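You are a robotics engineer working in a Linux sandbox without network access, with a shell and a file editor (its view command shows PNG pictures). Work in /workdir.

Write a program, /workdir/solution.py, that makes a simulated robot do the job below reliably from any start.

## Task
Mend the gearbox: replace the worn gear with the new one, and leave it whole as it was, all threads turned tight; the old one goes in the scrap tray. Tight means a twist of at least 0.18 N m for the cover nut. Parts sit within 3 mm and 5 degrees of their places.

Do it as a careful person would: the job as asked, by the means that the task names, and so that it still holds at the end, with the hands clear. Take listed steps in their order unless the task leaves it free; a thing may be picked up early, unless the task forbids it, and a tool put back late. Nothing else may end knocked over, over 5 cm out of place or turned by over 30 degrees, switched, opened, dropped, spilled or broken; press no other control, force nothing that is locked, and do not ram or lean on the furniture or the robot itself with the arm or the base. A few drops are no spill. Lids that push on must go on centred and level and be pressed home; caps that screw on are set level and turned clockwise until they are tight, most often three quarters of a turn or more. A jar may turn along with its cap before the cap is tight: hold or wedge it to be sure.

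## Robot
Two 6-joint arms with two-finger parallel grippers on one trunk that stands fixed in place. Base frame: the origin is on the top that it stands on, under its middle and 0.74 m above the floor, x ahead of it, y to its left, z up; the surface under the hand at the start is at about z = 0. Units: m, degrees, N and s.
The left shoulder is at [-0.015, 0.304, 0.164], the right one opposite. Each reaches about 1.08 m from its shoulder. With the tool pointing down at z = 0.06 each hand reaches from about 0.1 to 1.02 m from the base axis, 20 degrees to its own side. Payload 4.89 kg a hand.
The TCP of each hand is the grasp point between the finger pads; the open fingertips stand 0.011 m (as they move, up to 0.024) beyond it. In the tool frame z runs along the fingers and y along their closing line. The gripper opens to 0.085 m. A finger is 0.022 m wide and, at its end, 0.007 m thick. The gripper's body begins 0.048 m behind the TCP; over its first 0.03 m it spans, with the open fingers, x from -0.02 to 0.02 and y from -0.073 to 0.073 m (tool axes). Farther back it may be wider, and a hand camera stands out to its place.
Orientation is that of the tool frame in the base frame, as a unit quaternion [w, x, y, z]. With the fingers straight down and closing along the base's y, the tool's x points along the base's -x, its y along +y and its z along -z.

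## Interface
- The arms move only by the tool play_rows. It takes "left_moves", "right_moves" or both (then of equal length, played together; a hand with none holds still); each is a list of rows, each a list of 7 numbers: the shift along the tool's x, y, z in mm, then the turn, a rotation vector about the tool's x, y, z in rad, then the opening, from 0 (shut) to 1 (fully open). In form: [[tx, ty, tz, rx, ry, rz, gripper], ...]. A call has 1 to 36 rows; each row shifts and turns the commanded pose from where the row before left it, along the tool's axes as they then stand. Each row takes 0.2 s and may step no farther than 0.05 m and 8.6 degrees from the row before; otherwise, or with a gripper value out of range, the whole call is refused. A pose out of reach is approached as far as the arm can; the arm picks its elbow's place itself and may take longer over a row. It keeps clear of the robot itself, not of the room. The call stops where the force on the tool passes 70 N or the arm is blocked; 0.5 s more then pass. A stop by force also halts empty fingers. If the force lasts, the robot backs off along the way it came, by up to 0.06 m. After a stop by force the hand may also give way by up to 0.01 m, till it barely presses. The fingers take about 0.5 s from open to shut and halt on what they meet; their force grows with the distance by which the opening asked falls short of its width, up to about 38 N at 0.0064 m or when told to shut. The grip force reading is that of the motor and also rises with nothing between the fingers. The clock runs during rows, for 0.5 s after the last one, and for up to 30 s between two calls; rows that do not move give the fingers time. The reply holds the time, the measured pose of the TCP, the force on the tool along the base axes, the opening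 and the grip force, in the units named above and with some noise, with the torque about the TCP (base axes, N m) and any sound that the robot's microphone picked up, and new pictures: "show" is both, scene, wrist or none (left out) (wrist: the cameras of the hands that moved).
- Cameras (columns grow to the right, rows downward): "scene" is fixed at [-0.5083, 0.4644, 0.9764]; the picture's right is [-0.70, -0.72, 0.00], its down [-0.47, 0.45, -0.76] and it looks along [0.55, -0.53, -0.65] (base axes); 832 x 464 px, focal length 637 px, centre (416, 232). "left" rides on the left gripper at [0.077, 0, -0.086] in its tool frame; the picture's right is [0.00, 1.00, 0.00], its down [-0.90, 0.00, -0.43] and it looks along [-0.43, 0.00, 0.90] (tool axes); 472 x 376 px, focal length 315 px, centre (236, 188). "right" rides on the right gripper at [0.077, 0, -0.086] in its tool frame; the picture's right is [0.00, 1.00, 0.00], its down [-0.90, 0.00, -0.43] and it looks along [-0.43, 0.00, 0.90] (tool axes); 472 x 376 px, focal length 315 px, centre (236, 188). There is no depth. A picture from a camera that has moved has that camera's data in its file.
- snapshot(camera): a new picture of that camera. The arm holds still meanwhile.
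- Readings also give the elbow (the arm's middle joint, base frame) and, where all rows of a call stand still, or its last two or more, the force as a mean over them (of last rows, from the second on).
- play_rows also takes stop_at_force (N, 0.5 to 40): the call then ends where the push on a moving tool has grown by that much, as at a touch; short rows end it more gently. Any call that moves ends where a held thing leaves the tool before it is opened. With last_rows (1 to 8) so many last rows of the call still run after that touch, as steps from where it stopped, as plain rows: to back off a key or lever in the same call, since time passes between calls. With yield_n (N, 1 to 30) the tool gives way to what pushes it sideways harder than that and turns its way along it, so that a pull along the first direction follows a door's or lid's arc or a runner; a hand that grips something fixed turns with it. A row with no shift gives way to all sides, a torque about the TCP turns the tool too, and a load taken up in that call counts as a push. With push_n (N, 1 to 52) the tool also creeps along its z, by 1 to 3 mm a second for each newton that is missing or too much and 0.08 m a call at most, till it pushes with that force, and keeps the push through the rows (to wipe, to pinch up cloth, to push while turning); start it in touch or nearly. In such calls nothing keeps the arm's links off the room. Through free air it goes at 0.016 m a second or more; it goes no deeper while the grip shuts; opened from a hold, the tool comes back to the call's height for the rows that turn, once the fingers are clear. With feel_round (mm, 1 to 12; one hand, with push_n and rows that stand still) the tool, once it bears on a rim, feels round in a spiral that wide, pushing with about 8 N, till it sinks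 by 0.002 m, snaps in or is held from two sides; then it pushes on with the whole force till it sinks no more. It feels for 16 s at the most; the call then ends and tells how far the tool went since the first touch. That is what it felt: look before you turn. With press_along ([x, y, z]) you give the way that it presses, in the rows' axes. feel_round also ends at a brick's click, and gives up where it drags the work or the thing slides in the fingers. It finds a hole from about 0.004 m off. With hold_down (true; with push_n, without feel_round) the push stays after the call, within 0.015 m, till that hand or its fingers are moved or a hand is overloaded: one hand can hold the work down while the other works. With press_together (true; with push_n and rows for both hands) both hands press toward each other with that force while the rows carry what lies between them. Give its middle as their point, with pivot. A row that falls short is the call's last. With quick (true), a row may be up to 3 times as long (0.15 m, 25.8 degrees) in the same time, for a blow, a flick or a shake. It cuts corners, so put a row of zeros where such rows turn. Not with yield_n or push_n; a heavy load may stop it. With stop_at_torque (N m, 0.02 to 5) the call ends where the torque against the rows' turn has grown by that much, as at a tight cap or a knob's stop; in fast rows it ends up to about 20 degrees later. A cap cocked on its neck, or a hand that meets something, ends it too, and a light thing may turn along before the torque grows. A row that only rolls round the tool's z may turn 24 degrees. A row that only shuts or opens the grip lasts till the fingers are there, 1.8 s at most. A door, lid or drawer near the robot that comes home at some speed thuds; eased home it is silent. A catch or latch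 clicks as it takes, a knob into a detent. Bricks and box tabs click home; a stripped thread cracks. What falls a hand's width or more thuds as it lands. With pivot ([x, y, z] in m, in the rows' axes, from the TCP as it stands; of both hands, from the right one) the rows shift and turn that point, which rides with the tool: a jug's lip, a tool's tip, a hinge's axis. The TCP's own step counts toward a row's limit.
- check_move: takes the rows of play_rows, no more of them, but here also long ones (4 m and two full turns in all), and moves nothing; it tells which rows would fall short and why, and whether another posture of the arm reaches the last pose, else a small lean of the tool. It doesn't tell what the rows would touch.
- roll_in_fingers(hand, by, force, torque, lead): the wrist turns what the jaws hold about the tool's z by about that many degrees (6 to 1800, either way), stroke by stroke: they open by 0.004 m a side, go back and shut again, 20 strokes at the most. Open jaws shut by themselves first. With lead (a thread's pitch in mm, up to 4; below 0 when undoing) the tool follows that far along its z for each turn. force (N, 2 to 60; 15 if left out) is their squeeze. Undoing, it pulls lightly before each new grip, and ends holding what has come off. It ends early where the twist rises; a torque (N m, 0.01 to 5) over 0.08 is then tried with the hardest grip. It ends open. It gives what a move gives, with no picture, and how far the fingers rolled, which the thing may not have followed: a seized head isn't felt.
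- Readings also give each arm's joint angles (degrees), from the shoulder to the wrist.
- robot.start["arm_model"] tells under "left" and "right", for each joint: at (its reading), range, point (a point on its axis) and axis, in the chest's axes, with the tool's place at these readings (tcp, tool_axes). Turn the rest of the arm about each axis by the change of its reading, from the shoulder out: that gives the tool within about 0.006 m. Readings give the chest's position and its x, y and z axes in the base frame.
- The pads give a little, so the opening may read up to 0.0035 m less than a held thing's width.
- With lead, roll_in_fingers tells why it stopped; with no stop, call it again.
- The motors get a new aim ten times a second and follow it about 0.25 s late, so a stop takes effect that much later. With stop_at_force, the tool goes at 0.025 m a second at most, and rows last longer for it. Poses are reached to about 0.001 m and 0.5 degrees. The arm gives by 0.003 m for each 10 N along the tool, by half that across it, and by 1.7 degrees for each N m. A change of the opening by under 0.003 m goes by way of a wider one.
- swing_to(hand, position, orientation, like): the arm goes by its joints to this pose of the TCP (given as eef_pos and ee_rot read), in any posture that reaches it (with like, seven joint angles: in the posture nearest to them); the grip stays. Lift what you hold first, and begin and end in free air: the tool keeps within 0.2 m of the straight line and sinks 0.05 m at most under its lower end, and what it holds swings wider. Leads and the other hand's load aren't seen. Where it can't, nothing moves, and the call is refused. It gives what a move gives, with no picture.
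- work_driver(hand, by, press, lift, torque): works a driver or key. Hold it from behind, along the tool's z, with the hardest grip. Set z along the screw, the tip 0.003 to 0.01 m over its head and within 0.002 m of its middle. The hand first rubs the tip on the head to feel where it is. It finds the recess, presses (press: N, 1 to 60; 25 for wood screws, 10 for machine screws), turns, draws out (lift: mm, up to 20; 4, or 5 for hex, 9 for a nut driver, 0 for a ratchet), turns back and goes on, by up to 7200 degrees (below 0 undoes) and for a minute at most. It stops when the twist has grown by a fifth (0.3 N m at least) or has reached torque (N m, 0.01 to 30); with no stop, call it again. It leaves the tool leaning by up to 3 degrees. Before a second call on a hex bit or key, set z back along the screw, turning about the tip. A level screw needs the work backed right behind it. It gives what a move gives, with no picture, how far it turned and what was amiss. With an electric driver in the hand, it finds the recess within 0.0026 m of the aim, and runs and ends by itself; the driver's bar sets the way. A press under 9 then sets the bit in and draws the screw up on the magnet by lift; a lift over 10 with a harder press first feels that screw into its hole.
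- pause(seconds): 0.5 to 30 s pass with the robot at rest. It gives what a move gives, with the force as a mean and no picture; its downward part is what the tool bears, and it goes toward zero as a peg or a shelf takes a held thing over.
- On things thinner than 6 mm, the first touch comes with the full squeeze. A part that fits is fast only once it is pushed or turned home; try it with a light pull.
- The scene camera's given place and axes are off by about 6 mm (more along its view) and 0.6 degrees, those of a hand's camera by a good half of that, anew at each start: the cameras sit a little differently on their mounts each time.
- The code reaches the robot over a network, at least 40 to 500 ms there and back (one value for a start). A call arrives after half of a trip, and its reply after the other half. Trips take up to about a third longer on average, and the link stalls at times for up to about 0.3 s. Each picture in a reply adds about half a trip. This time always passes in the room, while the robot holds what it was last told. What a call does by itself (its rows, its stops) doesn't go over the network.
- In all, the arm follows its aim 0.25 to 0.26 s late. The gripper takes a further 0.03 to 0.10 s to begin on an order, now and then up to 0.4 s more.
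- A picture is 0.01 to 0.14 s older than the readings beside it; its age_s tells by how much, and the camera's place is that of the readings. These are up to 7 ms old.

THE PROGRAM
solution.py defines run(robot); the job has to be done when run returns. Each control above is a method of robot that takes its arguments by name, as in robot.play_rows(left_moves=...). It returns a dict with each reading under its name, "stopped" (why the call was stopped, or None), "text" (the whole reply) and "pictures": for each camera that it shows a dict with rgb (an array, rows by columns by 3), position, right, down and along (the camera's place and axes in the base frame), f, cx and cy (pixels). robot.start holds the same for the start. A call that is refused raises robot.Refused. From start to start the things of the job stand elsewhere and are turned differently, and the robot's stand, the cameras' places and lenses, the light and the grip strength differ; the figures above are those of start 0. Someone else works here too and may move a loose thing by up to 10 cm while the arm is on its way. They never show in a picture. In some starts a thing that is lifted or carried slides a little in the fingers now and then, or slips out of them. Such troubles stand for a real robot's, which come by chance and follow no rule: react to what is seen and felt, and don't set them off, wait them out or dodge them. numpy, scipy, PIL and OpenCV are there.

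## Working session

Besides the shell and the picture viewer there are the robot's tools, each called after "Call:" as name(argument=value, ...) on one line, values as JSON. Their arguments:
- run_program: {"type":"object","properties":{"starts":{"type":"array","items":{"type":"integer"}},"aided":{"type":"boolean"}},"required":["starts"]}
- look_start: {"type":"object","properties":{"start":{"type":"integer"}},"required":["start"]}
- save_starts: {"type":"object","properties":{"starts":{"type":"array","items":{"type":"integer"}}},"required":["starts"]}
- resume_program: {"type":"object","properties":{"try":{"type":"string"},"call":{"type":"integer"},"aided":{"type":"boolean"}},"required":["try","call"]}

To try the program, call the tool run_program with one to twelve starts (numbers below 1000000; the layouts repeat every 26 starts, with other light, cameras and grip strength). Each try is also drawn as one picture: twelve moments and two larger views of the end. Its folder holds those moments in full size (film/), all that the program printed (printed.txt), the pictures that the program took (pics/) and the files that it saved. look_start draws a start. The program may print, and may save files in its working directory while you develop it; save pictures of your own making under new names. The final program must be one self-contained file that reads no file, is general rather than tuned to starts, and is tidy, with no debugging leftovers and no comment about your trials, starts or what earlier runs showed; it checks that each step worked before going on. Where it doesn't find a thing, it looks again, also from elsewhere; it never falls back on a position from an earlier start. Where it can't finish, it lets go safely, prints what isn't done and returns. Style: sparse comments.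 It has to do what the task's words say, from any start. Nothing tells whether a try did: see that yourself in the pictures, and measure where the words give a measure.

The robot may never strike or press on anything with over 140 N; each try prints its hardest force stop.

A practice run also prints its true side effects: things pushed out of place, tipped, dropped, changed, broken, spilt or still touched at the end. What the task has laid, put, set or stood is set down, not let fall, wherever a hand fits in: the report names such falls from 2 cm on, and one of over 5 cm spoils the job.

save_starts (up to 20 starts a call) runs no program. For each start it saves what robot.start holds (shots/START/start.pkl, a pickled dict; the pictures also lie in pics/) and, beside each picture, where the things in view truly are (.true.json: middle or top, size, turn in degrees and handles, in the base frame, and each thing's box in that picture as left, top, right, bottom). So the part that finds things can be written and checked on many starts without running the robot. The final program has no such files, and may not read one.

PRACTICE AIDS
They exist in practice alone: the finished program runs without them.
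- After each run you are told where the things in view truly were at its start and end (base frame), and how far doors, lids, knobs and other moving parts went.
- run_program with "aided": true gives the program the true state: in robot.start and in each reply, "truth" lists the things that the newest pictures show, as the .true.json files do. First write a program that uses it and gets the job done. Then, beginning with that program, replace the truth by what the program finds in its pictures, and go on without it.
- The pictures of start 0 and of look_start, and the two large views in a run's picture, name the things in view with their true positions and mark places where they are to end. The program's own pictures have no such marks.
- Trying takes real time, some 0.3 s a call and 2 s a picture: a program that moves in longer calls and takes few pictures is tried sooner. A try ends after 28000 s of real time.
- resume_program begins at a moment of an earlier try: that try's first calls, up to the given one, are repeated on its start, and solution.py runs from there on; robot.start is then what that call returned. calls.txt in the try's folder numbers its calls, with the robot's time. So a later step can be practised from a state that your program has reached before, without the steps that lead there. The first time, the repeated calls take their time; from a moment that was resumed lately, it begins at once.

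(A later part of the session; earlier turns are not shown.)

```bash
cd /workdir && cat src/p1_vision.py
```

```text
"""Mends the gearbox: the worn gear goes to the scrap tray, the new one on its shaft.

Lengths are in metres and angles in degrees. The tool always points down, so its pose is
(x, y, z, heading), the heading being the direction from the TCP to the hand's camera.
A thing's pose is that of its underside. The gearbox's frame is centred on the stud, with x
pointing away from the motor.
"""
import copy
from contextlib import suppress
from itertools import product

import cv2
import numpy as np
from scipy.ndimage import distance_transform_edt, grey_closing, map_coordinates, uniform_filter
from scipy.optimize import least_squares
from scipy.spatial.distance import cdist
from scipy.spatial.transform import Rotation

CAMERA_PLACE = np.array([0.077, 0.0, -0.086])
CAMERA_AXES = np.array([[0, 1, 0], [-0.9027, 0, -0.4303], [-0.4303, 0, 0.9027]]).T
SHUT, FULL_OPENING = 0.0, 0.085
TRAVEL_HEIGHT = 0.1
UP = np.array([0, 0, 1.0, 0])
ANY_HEADING = np.arange(0.0, 360, 15)

PLATE = (-0.116, 0.080, -0.038, 0.038)
COVER = (-0.069, 0.069, -0.028, 0.028)
TRAY = (-0.065, 0.065, -0.065, 0.065)
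PLATE_TOP, SHAFT_TOP, STUD_TOP, TRAY_FLOOR = 0.012, 0.041, 0.057, 0.004
THREAD_START, THREAD_PITCH = 0.053, 0.001
TIGHT = 0.26


class Trouble(Exception):
    """A step that did not work."""


def unit(angle):
    a = np.radians(angle)
    return np.stack([np.cos(a), np.sin(a), np.zeros_like(a)], -1)


def spin(angle):
    return np.column_stack([unit(angle), unit(angle + 90), [0, 0, 1]])


def wrap(angle, period=360):
    return (angle + period / 2) % period - period / 2


def ramp(value, low, high):
    return np.clip((value - low) / (high - low), 0, 1)


def apart(a, b):
    return np.hypot(a[0] - b[0], a[1] - b[1])


def placed(points, pose):
    return np.asarray(points) @ spin(pose[3]).T + pose[:3]


def poses(points, headings):
    points, headings = np.broadcast_arrays(np.atleast_2d(points), np.reshape(headings, (-1, 1)))
    return np.column_stack([points, headings[:, 0]])


def grid(xs, ys, z):
    return np.array([(x, y, z) for x in xs for y in ys], float)


def circle(radius, z=0.0, count=16):
    """Points on a circle, and their outward normals."""
    normals = unit(np.arange(count) * 360 / count)
    return radius * normals + [0, 0, z], normals


def rectangle(bounds, z=0.0, grow=0.0, step=0.003):
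    """Points on a rectangle's sides, and their outward normals."""
    x0, x1, y0, y1 = np.add(bounds, [-grow, grow, -grow, grow])
    xs, ys = (np.linspace(a, b, 2 * round((b - a) / step) + 1)[1::2] for a, b in ((x0, x1), (y0, y1)))
    sides = [grid([x1], ys, z), grid(xs, [y1], z), grid([x0], ys, z), grid(xs, [y0], z)]
    normals = [np.tile(unit(90 * i), (len(side), 1)) for i, side in enumerate(sides)]
    return np.vstack(sides), np.vstack(normals)


def frame(bounds, z, grow):
    return rectangle(bounds, z, grow, 0.018)[0]


def finger_reach(width):
    return np.interp(width, [0.026, 0.04, 0.056, 0.069, 0.085], [0.024, 0.023, 0.02, 0.0167, 0.011])


# ---------------------------------------------------------------- pictures

class Camera:
    """What is learned about a hand's camera: how it sits, and the table's colour in it."""

    def __init__(self):
        self.error = np.zeros(6)
        self.calibrated = False
        self.wood = None

    def learn_wood(self, views):
        logs = np.vstack([view.logs[view.clear][::7] for view in views])
        logs = logs[logs[:, 2] > np.percentile(logs[:, 2], 90) - 0.7]
        edges = np.arange(-0.1, 0.7, 0.01)
        density = cv2.GaussianBlur(np.histogram2d(*logs[:, :2].T, (edges, edges))[0], (0, 0), 2.5)
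        red, green = np.meshgrid(edges[1:], edges[1:], indexing='ij')
        density *= np.exp(-((red - 0.19) ** 2 + (green - 0.3) ** 2) / (2 * 0.09 ** 2))
        peak = np.array([red.flat[density.argmax()], green.flat[density.argmax()]])
        self.wood = np.median(logs[np.abs(logs[:, :2] - peak).max(1) < 0.06], 0)


class View:
    """A picture from a hand's camera, with the pixels that the fingers and their load leave clear."""

    def __init__(self, camera, picture, tool, width):
        self.camera, tcp, self.heading = camera, tool[:3], tool[3]
        self.rgb = picture['rgb'].astype(np.float32)
        self.focal = picture['f']
        self.centre = np.array([picture['cx'], picture['cy']]) - 0.5
        self.axes = np.column_stack([picture['right'], picture['down'], picture['along']])
        self.origin = tcp + self.axes @ CAMERA_AXES.T @ CAMERA_PLACE
        r, g, b = cv2.split(np.log(cv2.GaussianBlur(self.rgb, (0, 0), 0.8) + 4))
        self.logs = cv2.merge([r - g, g - b, g])
        self.clear = np.ones(g.shape, bool)
        jaw, tip = width / 2, finger_reach(width)
        for side in (-1, 1):
            sections = [grid([-x, x], side * np.array(ys), z) for x, ys, z in (
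                (0.014, (jaw - 0.005, jaw + 0.013), tip + 0.005), (0.014, (jaw - 0.005, jaw + 0.025), tip - 0.035),
                (0.018, (jaw / 2 - 0.005, 0.078), -0.05))]
            for pair in (sections[:2], sections[1:]):
                self.hide(tcp + np.vstack(pair) @ CAMERA_AXES @ self.axes.T)

    def hide(self, corners):
        corners = corners[(corners - self.origin) @ self.axes[:, 2] > 0.005]
        if len(corners) > 2:
            hull = cv2.convexHull(self.pixels(corners).astype(np.int32))
            self.clear = self.clear & (cv2.fillConvexPoly(np.ones(self.clear.shape, np.uint8), hull, 0) > 0)

    def pixels(self, points, error=None):
        error = self.camera.error if error is None else error
        local = ((points - self.origin) @ self.axes - error[3:]) @ Rotation.from_rotvec(error[:3]).as_matrix()
        return self.centre + self.focal * local[..., :2] / np.maximum(local[..., 2:], 1e-3)

    def sample(self, image, pixels):
        return map_coordinates(image, [pixels[..., 1], pixels[..., 0]], np.float32, order=1)

    def sees(self, pixels):
        return self.sample(self.clear.astype(np.float32), pixels) > 0.99

    def coolness(self):
        """How much bluer than the table each pixel is, allowing for shade being warmer."""
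        return ((self.camera.wood - self.logs) @ [1, 1, 0.28]).astype(np.float32)

    def colour(self, name):
        """How well each pixel fits a material, judged against the table's colour."""
        if name.startswith('not '):
            return 1 - self.colour(name[4:])
        rg, gb, light = cv2.split((self.logs - self.camera.wood).astype(np.float32))
        if name == 'yellow':
            return ramp(gb, 0.18, 0.34) * ramp(rg - 0.15 * gb, 0.22, 0.12)
        if name == 'red':
            return ramp(rg - 0.7 * np.maximum(gb, 0), 0.15, 0.3)
        if name == 'blue':
            return ramp(-rg - gb, 0.6, 0.85)
        if name == 'wood':
            return (ramp(np.abs(rg - 0.3 * gb), 0.11, 0.06) * ramp(gb, -0.17, -0.1) * ramp(gb, 0.28, 0.18)
                    * ramp(light, -1.1, -0.8))
        if name == 'grey':
            return ramp(-rg - gb, 0.12, 0.26) * ramp(-rg - gb, 0.85, 0.6) * ramp(light, -1.5, -1.1)
        cool = self.coolness()
        around = (cv2.medianBlur(np.clip(128 + 100 * light, 0, 255).astype(np.uint8), 91) - 128.0) / 100
        if name == 'white':
            return ramp(cool, 0.08, 0.15) * ramp(cool, 0.5, 0.38) * ramp(light - around, 0.0, 0.14)
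        return ramp(cool, -0.04, -0.12) * ramp(cool, -0.45, -0.35) * ramp(around - light, 0.05, 0.18)

    def tint(self, name):
        """An image that falls off where the material ends."""
        rg, gb, _ = self.camera.wood
        r, g, b = cv2.split(cv2.GaussianBlur(self.rgb, (0, 0), 0.6))
        if name == 'grey':
            return 60 * np.log(b + 8) - 90 * np.log(r + 8)
        return g - b * np.exp(gb) if name == 'yellow' else r * np.exp(-rg - 0.1) - g


def top_view(views, colour, xs, ys, z):
    """Mean of a colour over the views on a level grid (0 where unseen), and where it is seen."""
    points = np.stack([*np.meshgrid(xs, ys, indexing='ij'), np.full((len(xs), len(ys)), z)], -1)
    total, seen = 0, 0
    for view in views:
        pixels = view.pixels(points)
        visible = view.sees(pixels)
        total, seen = total + visible * view.sample(view.colour(colour), pixels), seen + visible
    return np.stack([total / np.maximum(seen, 1), seen > 0]).astype(np.float32)


def match(views, pattern, centre, span, yaws, step):
    """Best score and (x, y, yaw) of a pattern, a list of (colour, points), around a place."""
    pad = int(max(np.hypot(*points[:, :2].T).max() for _, points in pattern) / step) + 2
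    count = int(span / step)
    xs, ys = (c + step * np.arange(-count - pad, count + pad + 1) for c in centre[:2])
    maps = {key: top_view(views, key[0], xs, ys, key[1])
            for key in {(colour, z) for colour, points in pattern for z in points[:, 2]}}
    size, best = 2 * count + 1, (0.0, (0.0, 0.0, 0.0))
    for yaw in yaws:
        shares = []
        for colour, points in pattern:
            cells = np.round((points @ spin(yaw).T)[:, :2] / step).astype(int) + pad
            total, seen = sum(maps[colour, z][:, i:i + size, j:j + size] for (i, j), z in zip(cells, points[:, 2]))
            shares.append(total / np.maximum(seen, 0.5 * len(points)))
        score = cv2.GaussianBlur((np.min(shares, 0) + np.mean(shares, 0)) / 2, (3, 3), 0)
        i, j = np.unravel_index(score.argmax(), score.shape)
        if score[i, j] > best[0]:
            best = (score[i, j], (xs[i + pad], ys[j + pad], yaw))
    return best


def find_edges(view, outline, pose, reach):
    """Where an outline's far-side edges lie in a view, within so many pixels of where they are expected."""
    colour, points, normals = outline
    world, outward = placed(points, pose), normals @ spin(pose[3]).T
    pixels = view.pixels(world)
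    tangent = view.pixels(world + 1e-4 * np.cross([0, 0, 1], outward)) - pixels
    tangent /= np.linalg.norm(tangent, axis=1)[:, None]
    across = tangent[:, ::-1] * [-1, 1]
    offsets = np.arange(-reach - 4, reach + 4.1, 0.5)
    lines = pixels[:, None] + offsets[:, None] * across[:, None]
    usable = (((view.origin - world) * outward).sum(1) < 0) & view.sees(lines[:, 0]) & view.sees(lines[:, -1])
    band = np.stack([lines + k * tangent[:, None] for k in (-1.5, 0, 1.5)])
    material, tint = (view.sample(image, band).mean(0) for image in (view.colour(colour), view.tint(colour)))
    slope = tint[:, 7:-9] - tint[:, 9:-7]
    strength = slope * ramp(material[:, :-16], 0.1, 0.5) * ramp(material[:, 16:], 1.1, 0.5)
    rows, peak = np.arange(len(points)), np.clip(strength.argmax(1), 1, strength.shape[1] - 2)
    before, middle, after = (slope[rows, peak + k] for k in (-1, 0, 1))
    shift = np.clip((after - before) / np.maximum(2 * (2 * middle - before - after), 1e-6), -1, 1)
    edges = pixels + (offsets[peak + 8] + shift / 2)[:, None] * across
    found = usable & (strength[rows, peak] > 1.5)
    return points[found], normals[found], edges[found], across[found], usable.sum()


def fit_outline(views, outline, pose, free=(0, 1, 3), calibrate=False):
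    """Refines a pose on the outline's edges; also tells how well they bear it out, from 0 to 1."""
    pose, free, camera = np.array(pose, float), list(free), views[0].camera
    pose_scale, error_scale = np.array([0.01, 0.01, 0.01, 10.0])[free], np.repeat([0.007, 0.004], 3)

    def unpack(values):
        moved = pose.copy()
        moved[free] += values[1:1 + len(free)] * pose_scale
        return moved, values[1 + len(free):] * error_scale if calibrate else camera.error

    def misfit(values):
        moved, error = unpack(values)
        swell = 0.0002 * values[0]
        gaps = [((view.pixels(placed(points + swell * normals, moved), error) - edges) * across).sum(1)
                for view, (points, normals, edges, across, _) in zip(views, found)]
        return np.concatenate(gaps + [0.3 * values])

    for reach in (20, 12, 6, 4, 3) if calibrate else (10, 5, 3, 3):
        found = [find_edges(view, outline, pose, reach) for view in views]
        start = np.r_[np.zeros(1 + len(free)), camera.error / error_scale if calibrate else []]
        result = least_squares(misfit, start, loss='cauchy', f_scale=reach / 6)
        pose, camera.error = unpack(result.x)
    good = np.vstack([edges[1] for edges in found])[np.abs(result.fun[:-len(start)]) < 1]
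    support = (good[:, :2] ** 2).sum(0) / (0.4 * (outline[2][:, :2] ** 2).sum(0))
    return pose, min(len(good) / max(sum(edges[4] for edges in found), 1), *support)


def fit_teeth(view, centre, span):
    """Centre of a level 40-tooth gear whose top face is at the given height, and how plainly it shows."""
    ring = circle(0.0198, count=160)[0]
    wave = np.exp(0.5j * np.pi * np.arange(160))
    r, g, b = cv2.split(np.log(view.rgb + 8))
    for step in (0.0008, 0.0002, 0.00005):
        offsets = np.arange(-span, span + step / 2, step)
        centres = centre + grid(offsets, offsets, 0)
        pixels = view.pixels(centres[:, None] + ring)
        seen, strength = view.sees(pixels), 0
        for image in (g, r - b):
            rings = view.sample(image, pixels)
            rings = np.tanh((rings - (np.roll(rings, 2, 1) + np.roll(rings, -2, 1)) / 2) / 0.15) * seen
            strength = np.maximum(strength, np.abs(rings @ wave) / np.sqrt(80 * ((rings ** 2).sum(1) + 8)))
        centre, span = centres[strength.argmax()], step
    return centre, strength.max()
```

```bash
cd /workdir && cat src/p2_things.py
```

```text
# ---------------------------------------------------------------- things

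class Thing:
    """Something on the table: its bulk, how it looks, and where it was last seen."""
    yaws = [0]
    look_ahead = 0.02
    kind = outline = None

    def __init__(self, name, bounds, height):
        self.name, self.bounds, self.height = name, bounds, height
        self.pose, self.score = None, 0.0

    def corners(self, pose, grow=0.0):
        xs, ys = np.add(self.bounds, [-grow, grow, -grow, grow]).reshape(2, 2)
        return placed(np.vstack([grid(xs, ys, -grow), grid(xs, ys, self.height + grow)]), pose)

    def distance(self, points):
        local = (points - self.pose[:3]) @ spin(self.pose[3])
        x0, x1, y0, y1 = self.bounds
        gap = np.maximum([x0, y0, -1] - local, local - [x1, y1, self.height])
        return np.linalg.norm(np.maximum(gap, 0), axis=-1) + np.minimum(gap.max(-1), 0)

    def spot(self, views, span=0.43, near=False, least=0.6):
        """Takes the best place for it in the views as its pose, if that scores well enough."""
        centre, step, yaws = (0.05, 0.0), 0.004, self.yaws
        if near:
            centre, step = self.pose, 0.002
            yaws = self.pose[3] + np.arange(-30, 31, 3) if len(yaws) > 1 else yaws
        score, (x, y, yaw) = match(views, self.pattern, centre, span, yaws, step)
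        if score > least:
            self.pose, self.score = np.array([x, y, 0.0, yaw]), score
        return score > least

    def measure(self, view):
        """Updates the pose from a close view; tells whether it is there."""
        for searching in (False, True):
            if searching and not self.spot([view], 0.05, near=True):
                break
            pose, fit = fit_outline([view], self.outline, self.pose, (0, 1, 3) if len(self.yaws) > 1 else (0, 1))
            if fit > 0.5:
                self.pose = pose
                return True
        return False

    def look_poses(self):
        """TCP poses from which to measure it, and how much each is to be avoided."""
        headings, farther = map(np.ravel, np.meshgrid(ANY_HEADING, [0, 0.03, 0.07]))
        behind = (CAMERA_PLACE[0] - self.look_ahead - farther)[:, None] * unit(headings)
        return poses(self.pose[:3] * [1, 1, 0] - behind + TRAVEL_HEIGHT * UP[:3], headings), farther / 0.007

    def poses_across(self, middle, half_width, height, sides=(-1, 1)):
        """Looks with the camera just inside a long edge, so that all four edges show against what is below."""
        choices = [0, -0.035, 0.035], sides, [0, -13, 13, -26, 26], [0, 0.04, 0.08]
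        along, side, turn, rise = map(np.ravel, np.meshgrid(*choices))
        cameras = np.column_stack([middle + along, side * (half_width - 0.01), height + rise])
        headings = self.pose[3] + 90 * side + turn
        tools = poses(placed(cameras, self.pose) - CAMERA_PLACE[0] * unit(headings), headings)
        return tools, np.abs(along) / 0.012 + np.abs(turn) / 10 + rise / 0.03


class Leaflet(Thing):
    """The leaning board. It faces the work, so its frame is set well in front of it, with x pointing at it."""
    yaws = np.arange(0, 360, 3)
    FRONT, SLOPE = 0.2, 0.717

    def __init__(self):
        super().__init__('leaflet', (self.FRONT, self.FRONT + 0.2, -0.215, 0.215), 0.27)
        paper = [self.face([0.008, 0.02], np.linspace(-0.2, 0.08, 11)), self.face([0.06], [0.115, 0.2]),
                 self.face([0.09], np.linspace(-0.2, -0.07, 4))]
        drawings = [self.face([0.018, 0.026], [0.13, 0.16, 0.19]), self.face([0.068], [-0.005, 0.04]),
                    self.face([0.048, 0.058], [-0.178, -0.165, -0.11])]
        self.pattern = [('wood', grid([self.FRONT - 0.007], np.linspace(-0.2, 0.2, 15), 0)),
                        ('wood', self.face([0.015, 0.03, 0.06], [-0.225, 0.225])),
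                        ('grey', np.vstack(paper)), ('yellow', np.vstack(drawings))]

    def face(self, heights, ys):
        return np.vstack([grid([self.FRONT + self.SLOPE * z], ys, z) for z in heights])

    def corners(self, pose, grow=0.0):
        return placed(self.face(np.linspace(0, self.height, 10), np.linspace(-0.215, 0.215, 9)), pose)

    def distance(self, points):
        x, _, z = np.moveaxis((points - self.pose[:3]) @ spin(self.pose[3]), -1, 0)
        return np.maximum(super().distance(points), (self.FRONT + self.SLOPE * z - x) / np.hypot(1, self.SLOPE)) - 0.01


class Tray(Thing):
    kind = 'red'
    yaws = np.arange(0, 90, 6)

    def __init__(self, name, colour):
        super().__init__(name, TRAY, 0.012)
        self.pattern = [(colour, frame(TRAY, 0.006, -0.006)), (colour, frame(TRAY, 0.006, -0.035)),
                        ('not ' + colour, frame(TRAY, 0.006, 0.008))]

    def measure(self, view):
        return self.spot([view], 0.1, near=True)

    def look_poses(self):
        return poses(self.pose[:3] + [0, 0, 0.14], ANY_HEADING), 0.0


class Box(Thing):
    """The gearbox: measured on its cover while that is on, else on its base plate."""
    kind = 'yellow'
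    yaws = np.arange(0, 360, 5)

    def __init__(self, cover):
        super().__init__('gearbox', PLATE, 0.061)
        self.cover = cover

    @property
    def pattern(self):
        motor_end = ('grey', grid([-0.108, -0.095, -0.082], [-0.03, -0.02, 0.02, 0.03], PLATE_TOP))
        if self.cover.seated:
            return [('yellow', frame(COVER, 0.047, -0.005)), ('not yellow', frame(COVER, 0.047, 0.008)), motor_end]
        return [('grey', frame(PLATE, PLATE_TOP, -0.005)), ('not grey', frame(PLATE, PLATE_TOP, 0.007)),
                ('yellow', grid(np.linspace(-0.055, 0.055, 8), [-0.023, 0.023], 0.016))]

    @property
    def outline(self):
        return ('yellow', *rectangle(COVER, 0.047)) if self.cover.seated else ('grey', *rectangle(PLATE, PLATE_TOP))

    def look_poses(self):
        return self.poses_across(0.01, COVER[3] if self.cover.seated else PLATE[3], 0.14)


class Part(Thing):
    """A part of the gearbox.

    seat: its place in the gearbox's frame; rest: how high its underside is when it first meets the
    stud or shaft; hold: the TCP's height over its underside; width: where the fingers take it.
    """

    def __init__(self, name, bounds, height, seat, rest, hold, width):
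        super().__init__(name, bounds, height)
        self.seat, self.rest, self.hold, self.width = np.array(seat), rest, hold, width
        self.opening = width + 0.014
        self.seated = True

    def seat_pose(self, box):
        return np.r_[placed(self.seat, box.pose), box.pose[3]]

    def headings(self, pose, seated):
        return ANY_HEADING


class Nut(Part):
    kind = 'red'
    look_ahead = 0.008

    def __init__(self):
        super().__init__('cover nut', (-0.013, 0.013) * 2, 0.014, (0, 0, 0.047), STUD_TOP, 0.027, 0.026)
        self.pattern = [('red', circle(0.009, 0.014)[0]), ('not red', circle(0.019, 0.014)[0])]
        self.outline = ('red', *circle(0.013, 0.014, 48))

    def in_seat(self, view, box):
        middle = self.seat_pose(box) + [0, 0, 0.003, 0]
        return view.sample(view.colour('red'), view.pixels(placed(self.pattern[0][1], middle))).mean() > 0.6


class Cover(Part):
    kind = 'yellow'
    yaws = np.arange(0, 180, 5)

    def __init__(self):
        super().__init__('cover', COVER, 0.015, (0, 0, 0.032), STUD_TOP - 0.011, 0.023, 0.056)
        self.pattern = [('yellow', frame(COVER, 0.015, -0.005)), ('not yellow', frame(COVER, 0.015, 0.008)),
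                        ('not grey', frame(COVER, 0.015, 0.02))]
        self.outline = ('yellow', *rectangle(COVER, 0.015))

    def spot(self, views, *args, **options):
        yaw = self.pose[3]
        found = super().spot(views, *args, **options)
        self.pose[3] = yaw + wrap(self.pose[3] - yaw, 180)
        return found

    def in_seat(self, view, box):
        expected = self.seat_pose(box)
        pose, fit = fit_outline([view], self.outline, expected)
        return fit > 0.6 and apart(pose, expected) < 0.003 and abs(pose[3] - expected[3]) < 3

    def headings(self, pose, seated):
        return pose[3] + np.array([0.0, 180.0])

    def look_poses(self):
        return self.poses_across(0, COVER[3], 0.108)


class Gear(Part):
    """Taken by its hub or pinion with the fingertips on the disc, so that it cannot tip in them."""
    kind = 'gear'
    DISC = 0.008
    COOLNESS = {'blue': (0.6, 3.0), 'white': (0.05, 0.55), 'brown': (-0.5, 0.0)}

    def __init__(self, name, colour, height, seat, rest, width):
        super().__init__(name, (-0.021, 0.021) * 2, height, seat, rest, self.DISC + 0.024, width)
        self.opening, self.coolness = 0.026, self.COOLNESS[colour]
        self.pattern = [(colour, np.vstack([circle(r, 0.01)[0] for r in (0.011, 0.015)])),
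                        ('not ' + colour, circle(0.028, 0.01)[0])]

    def headings(self, pose, seated):
        return pose[3] + np.add.outer([0, 180], [0, -15, 15, -30, 30]).ravel() if seated else ANY_HEADING

    def measure(self, view):
        for span in (0.015, 0.07):
            centre, strength = fit_teeth(view, np.r_[self.pose[:2], 0.01], span)
            face = np.median(view.sample(view.coolness(), view.pixels(centre + circle(0.014)[0])))
            if strength > 0.5 and self.coolness[0] < face < self.coolness[1]:
                self.pose = np.r_[centre[:2], 0, 0]
                return True
        return False

    def in_seat(self, view, box):
        expected = self.seat_pose(box)[:3] + [0, 0, self.DISC]
        centre, strength = fit_teeth(view, expected, 0.004)
        return strength > 0.6 and apart(centre, expected) < 0.002
```

```bash
cd /workdir && cat src/p3_hand.py
```

```text
# ---------------------------------------------------------------- arms

MAST = np.array([(-0.25 * z, 0, z) for z in np.arange(0, 1.1, 0.025)])
MAST_RADII = np.where(MAST[:, 2] < 0.02, 0.063, 0.046)


class Hand:
    """One arm: its readings, a model of its bulk, and its moves."""

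    def __init__(self, robot, name):
        self.robot, self.name = robot, name
        self.base = np.add(robot.start['chest position'], robot.start['arm_model'][name]['point'][0])
        self.side = np.sign(self.base[1])
        self.camera = Camera()
        self.other = self.leaflet = None
        self.load = self.load_offset = self.load_width = None
        self.read(robot.start)
        self.opening, self.lean = self.width, 0.0
        self.way_to_rest = np.array([(0.27, 0, 0.42, 180), (0.2, 0, 0.62, 180), (0.1, 0.14, 0.69, 180),
                                     (-0.01, 0.16, 0.705, 180)]) * [1, self.side, 1, 1]
        self.rest, self.resting = self.way_to_rest[-1], False
        # A wall may be close by: the arm keeps within its shoulder's width, or that at which it began.
        centres, radii, _ = self.body(self.pose[None], self.width)
        self.span = max(abs(self.base[1]) + 0.088, (self.side * centres[0, :, 1] + radii).max())

    def read(self, reply):
        w, x, y, z = reply[self.name + '_ee_rot']
        self.axes = Rotation.from_quat([x, y, z, w]).as_matrix()
        heading = np.degrees(np.arctan2(self.axes[1, 0], self.axes[0, 0]))
        self.pose = self.unwound(poses(reply[self.name + '_eef_pos'], heading))[0]
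        self.width = reply[self.name + '_gripper_width']
        self.reply = reply

    # The arm's bulk

    def pan(self, tools):
        x, y = (tools[:, :2] - self.base[:2]).T
        return np.degrees(np.arctan2(-self.side * y, x) - np.arcsin(np.minimum(0.134 / np.hypot(x, y), 1)))

    def unwound(self, tools):
        """The poses with their headings on the turn that the last joint can give."""
        middle = 180 - self.side * self.pan(tools)
        return np.column_stack([tools[:, :3], middle + wrap(tools[:, 3] - middle)])

    def attitude(self, headings):
        """The tool's x, y and z axes; a lean tips its top away from the camera's side."""
        cos, sin, _ = unit(self.lean)
        return cos * unit(headings) + sin * UP[:3], unit(headings - 90), sin * unit(headings) - cos * UP[:3]

    def body(self, tools, opening, load=None):
        """Spheres (centres, radii) that cover the arm at each pose, and whether its joints allow the pose."""
        up, (ahead, aside, down) = UP[:3], self.attitude(tools[:, 3])
        top = tools[:, :3] - 0.242 * down
        pan = self.pan(top)
        out, offset = unit(-self.side * pan), unit(-self.side * (pan + 90))
        link = self.side * np.cross(offset, down)
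        wrist = top - 0.1 * link / np.linalg.norm(link, axis=1)[:, None]
        along, rise = ((wrist - self.base) * out).sum(1), wrist[:, 2] - self.base[2]
        span = np.hypot(along, rise)
        lean = np.arctan2(along, rise) - np.arccos(np.clip((0.425 ** 2 + span ** 2 - 0.392 ** 2) / (0.85 * span), -1, 1))
        elbow = self.base + 0.425 * (np.sin(lean)[:, None] * out + np.cos(lean)[:, None] * up)
        allowed = (span > 0.2) & (span < 0.805) & (along > 0.06) & (np.abs(tools[:, 3] - 180 + self.side * pan) < 168)

        base = np.broadcast_to(self.base, wrist.shape)
        shoulder, upper, fore = base + 0.138 * offset, elbow + 0.138 * offset, wrist - 0.127 * offset
        balls = [(base, 0.075), (base - 0.09 * up, 0.08), (shoulder, 0.075), (upper, 0.065),
                 (elbow + 0.027 * offset, 0.056), (fore, 0.06), (wrist, 0.047), ((fore + wrist) / 2, 0.045)]
        balls += [(shoulder + t * (upper - shoulder), 0.058) for t in np.linspace(0.15, 0.85, 6)]
        balls += [(elbow + t * (fore - elbow), 0.042) for t in np.linspace(0.15, 0.85, 6)]

        jaw, tip = opening / 2, 0.004 - finger_reach(opening)
        hand = [(0, 0, 0.07, 0.025), (0, 0, 0.115, 0.04), (0, 0, 0.165, 0.045), (0, 0, 0.245, 0.06),
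                (-0.04, 0, 0.11, 0.022), (0.068, 0, 0.1, 0.026)]
        for s in (-1, 1):
            hand += [(-0.007, s * (jaw + 0.004), tip, 0.0045), (0.007, s * (jaw + 0.004), tip, 0.0045),
                     (0, s * (jaw + 0.007), tip + 0.018, 0.012), (0, s * (jaw + 0.016), 0.035, 0.017),
                     (0, s * 0.048, 0.065, 0.024)]
        if load is not None:
            hand += [(x, y, 0.007 - load.hold, 0.007) for x, y, _ in frame(load.bounds, 0, -0.006)]
        balls += [(tools[:, :3] + x * ahead + y * aside - z * down, radius) for x, y, z, radius in hand]
        return np.stack([centre for centre, _ in balls], 1), np.array([radius for _, radius in balls]), allowed

    def clearance(self, tools, opening, load=None, things=()):
        """The least gap at each pose, with the other arm at rest; negative where the pose is ruled out."""
        centres, radii, allowed = self.body(tools, opening, load)
        centres, radii = centres[:, 2:], radii[2:]
        other, other_radii, _ = self.other.body(self.other.rest[None], FULL_OPENING)
        fixed, fixed_radii = np.vstack([other[0], MAST]), np.r_[other_radii + 0.015, MAST_RADII]
        gaps = [self.span - self.side * centres[..., 1], *(thing.distance(centres) for thing in things),
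                (cdist(centres.reshape(-1, 3), fixed) - fixed_radii).min(1).reshape(-1, len(radii))]
        room = (np.min(gaps, 0) - radii).min(1)
        if self.leaflet.pose is not None:
            # The leaflet may be moved at any time, so a gap to it counts for less.
            gap = (self.leaflet.distance(centres) - radii).min(1)
            room = np.min([room, gap, gap / 4], 0)
        return np.where(allowed, room, -1.0)

    def room(self, tools, opening, load=None, things=()):
        """The least gap at each pose and on the way down to it."""
        above = np.maximum(tools, [-np.inf, -np.inf, TRAVEL_HEIGHT, -np.inf])
        return np.minimum(self.clearance(tools, opening, load, things), self.clearance(above, opening, load))

    def ranked(self, tools, opening, load=None, things=(), costs=0.0):
        tools = self.unwound(tools)
        return self.order(tools, self.room(tools, opening, load, things), costs)

    def order(self, tools, room, costs=0.0):
        """The free poses among these, the roomy ones that need little turning first."""
        costs = costs + np.abs(tools[:, 3] - self.pose[3]) / 180 + 2 * ramp(room, 0.015, 0.0)
        return [tools[i] for i in np.argsort(costs, kind='stable') if room[i] > 0]

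    def route(self, goal, opening):
        """Corners of a free way to the goal that passes over the low things, or None."""
        narrow = None
        for height in (TRAVEL_HEIGHT, 0.14, 0.2, 0.27, 0.35):
            first, last = (np.r_[p[:2], max(p[2], height), p[3]] for p in (self.pose, goal))
            middle = (first + last) / 2
            detours = [[]] + [[np.r_[x, y, middle[2:]]] for y in (middle[1], 0) for x in (0.15, 0.22, 0.3)]
            detours += [[np.r_[x, first[1:]], np.r_[x, last[1:]]] for x in (0.15, 0.22)]
            if self.load:
                # A load is turned over the table rather than over the gearbox.
                detours.insert(0, [np.r_[last[:3], first[3]] if goal[2] < 0.04 else np.r_[first[:3], last[3]]])
            for detour in detours:
                corners = np.array([self.pose, first, *detour, last, goal])
                path = np.vstack([np.linspace(a, b, 2 + int(np.abs((b - a) / [0.012, 0.012, 0.012, 8]).max()))
                                  for a, b in zip(corners, corners[1:])])
                room = self.clearance(path, opening, self.load)
                free = np.argmax(room > 0)
                if room[free:].min() > 0 and room.min() > min(room[0], 0) - 0.003:
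                    if room.min() > min(room[0], room[-1], 0.01) - 0.002:
                        return corners[1:]
                    narrow = corners[1:] if narrow is None else narrow
        return narrow

    # Moves

    def row(self, shift=(0, 0, 0), turn=(0, 0, 0)):
        return [*map(float, np.multiply(shift, 1000)), *map(float, turn), min(self.opening / FULL_OPENING, 1.0)]

    def rows(self, corners, step=0.045, turn=8.0):
        """Rows along straight lines through the corners, which also level the tool."""
        rows, pose, axes = [], self.pose, self.axes
        for corner in corners:
            count = int(np.ceil(max(np.linalg.norm(corner[:3] - pose[:3]) / step, abs(corner[3] - pose[3]) / turn)))
            for ahead in np.linspace(pose, corner, count + 1)[1:]:
                aim = np.column_stack(self.attitude(ahead[3]))
                swing = Rotation.from_matrix(axes.T @ aim).as_rotvec()
                swing *= min(1.0, np.radians(turn + 0.5) / max(np.linalg.norm(swing), 1e-9))
                rows.append(self.row(axes.T @ (ahead[:3] - pose[:3]), swing))
                pose, axes = ahead, axes @ Rotation.from_rotvec(swing).as_matrix()
        return rows or [self.row()]

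    def play(self, rows, **options):
        """Plays the rows and tells why they were stopped, if they were."""
        for i in range(0, len(rows), 36):
            last = i + 36 >= len(rows)
            self.read(self.robot.play_rows(**{self.name + '_moves': rows[i:i + 36]},
                                           **{k: v for k, v in options.items() if last or k != 'show'}))
            if self.load and self.lost():
                raise Trouble(f'the {self.load.name} slipped out of the fingers')
            if self.reply['stopped']:
                break
        return self.reply['stopped']

    def go(self, goals, opening=None, must=True, **options):
        """Goes to the first goal to which there is a free way, but no lower than the travel height; gives that goal."""
        if self.resting:
            self.play(self.rows(self.way_to_rest[-2::-1]))
            self.resting = False
        opening = self.opening if opening is None else opening
        for goal in goals[:8]:
            corners = self.route(goal, max(opening, self.width))
            if corners is None:
                continue
            if 'fall short' in self.robot.check_move(**{self.name + '_moves': self.rows(corners, 1.0, 60)})['text']:
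                continue
            corners[-1, 2] = max(goal[2], TRAVEL_HEIGHT)
            step = 0.03 if self.load else 0.045
            rise = self.rows(corners[:1], step) if corners[0, 2] > self.pose[2] else []
            self.opening = opening
            stop = self.play(rise + self.rows(corners, step)[len(rise):] + [self.row()], **options)
            if stop or np.linalg.norm(self.pose[:3] - corners[-1, :3]) > 0.015:
                raise Trouble(f'the {self.name} hand did not get there ({stop})')
            return goal
        if must:
            raise Trouble(f'the {self.name} hand has no free way')
        return None

    def retire(self):
        self.go(self.way_to_rest[:1], FULL_OPENING)
        stop = self.play(self.rows(self.way_to_rest[1:]))
        self.resting = True
        if stop:
            raise Trouble(f'the {self.name} arm did not get out of the way ({stop})')

    def tip(self, lean):
        """Changes the tool's lean, high over the table."""
        if lean != self.lean:
            self.go(self.way_to_rest[:1])
            count = int(np.ceil(abs(lean - self.lean) / 8))
            self.lean, turn = lean, np.radians(lean - self.lean) / count
            self.play([self.row(turn=(0, turn, 0))] * count)

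    def shift(self, goal, step=0.02, **options):
        return self.play(self.rows([np.array(goal, float)], step), **options)

    def lower(self, goal):
        if self.shift(goal, stop_at_force=6):
            raise Trouble(f'something is in the way of the {self.name} hand')

    def rise(self, height):
        """Goes straight up with a light pull at most; tells whether it got there."""
        return self.pose[2] > height - 0.003 or not self.shift(np.r_[self.pose[:2], height, self.pose[3]], stop_at_force=9)

    def align(self, goal, tolerance=0.0005):
        for _ in range(4):
            if apart(self.pose, goal) < tolerance and abs(self.pose[2] - goal[2]) < 0.0015:
                break
            self.shift(goal)

    def roll(self, angle, step=23.0, lead=0.0, **options):
        count = int(np.ceil(abs(angle) / step))
        if abs(angle) > 0.5:
            row = self.row((0, 0, -lead * angle / count / 360), (0, 0, -np.radians(angle / count)))
            return self.play([row] * count, **options)

    def stroke(self, opening):
        """The lowest and highest heading to which the tool can roll where it is."""
        ends = []
        for way in (-5, 5):
            tools = poses(self.pose[:3], self.pose[3] + way * np.arange(72))
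            free = np.r_[True, self.clearance(tools[1:], opening) > 0]
            ends.append(tools[max(np.argmin(free) - 2, 0), 3])
        return ends

    def grip(self, opening):
        self.opening = opening
        self.play([self.row()] * 2)

    def settle(self, lowest, force=4.0, **options):
        """Creeps down till the tool bears on something; tells whether it does above the lowest height."""
        while self.pose[2] > lowest:
            before = self.pose[2]
            self.play([self.row()] * int(np.clip((before - lowest) / 0.0014, 3, 14)), push_n=force, **options)
            if before - self.pose[2] < 0.0005 or self.force()[2] > 0.6 * force:
                return True
        return False

    def tug(self):
        """Pulls up lightly, and tells whether what the fingers hold is fast."""
        level = self.pose[2]
        for _ in range(4):
            self.play([self.row((0, 0, -0.0018))] + [self.row()] * 3)
            if self.force()[2] < -1.5 or self.pose[2] > level + 0.0013:
                break
        return self.force()[2] < -1.5

    def take(self, part):
        along = (part.pose[:3] - self.pose[:3]) @ unit(self.pose[3])
        turn = 180 * np.round((part.pose[3] - self.pose[3]) / 180)
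        self.load, self.load_offset, self.load_width = part, np.array([along, 0, -part.hold, turn]), self.width

    def lost(self):
        return self.width < 0.5 * self.load_width

    def tool_for(self, pose):
        """The TCP's pose, at its present heading, that has the load at this place."""
        return np.r_[pose[:3] - spin(self.pose[3]) @ self.load_offset[:3], self.pose[3]]

    def open_for(self, part):
        return max(part.opening, self.width + 0.01)

    def release(self):
        part, self.load = self.load, None
        part.pose = np.r_[placed(self.load_offset[:3], self.pose)[:2], 0, self.pose[3] + self.load_offset[3]]
        self.grip(self.open_for(part))

    def force(self):
        return np.array(self.reply.get(self.name + '_mean force') or self.reply[self.name + '_force'])

    def twist(self):
        """The torque against a clockwise turn, as a mean of a few readings."""
        readings = [self.reply[self.name + '_ft_torque'][2]]
        for _ in range(3):
            self.play([self.row()])
            readings.append(self.reply[self.name + '_ft_torque'][2])
        return np.mean(readings)

    def view(self):
        return View(self.camera, self.reply['pictures'][self.name], self.pose, self.width)
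```

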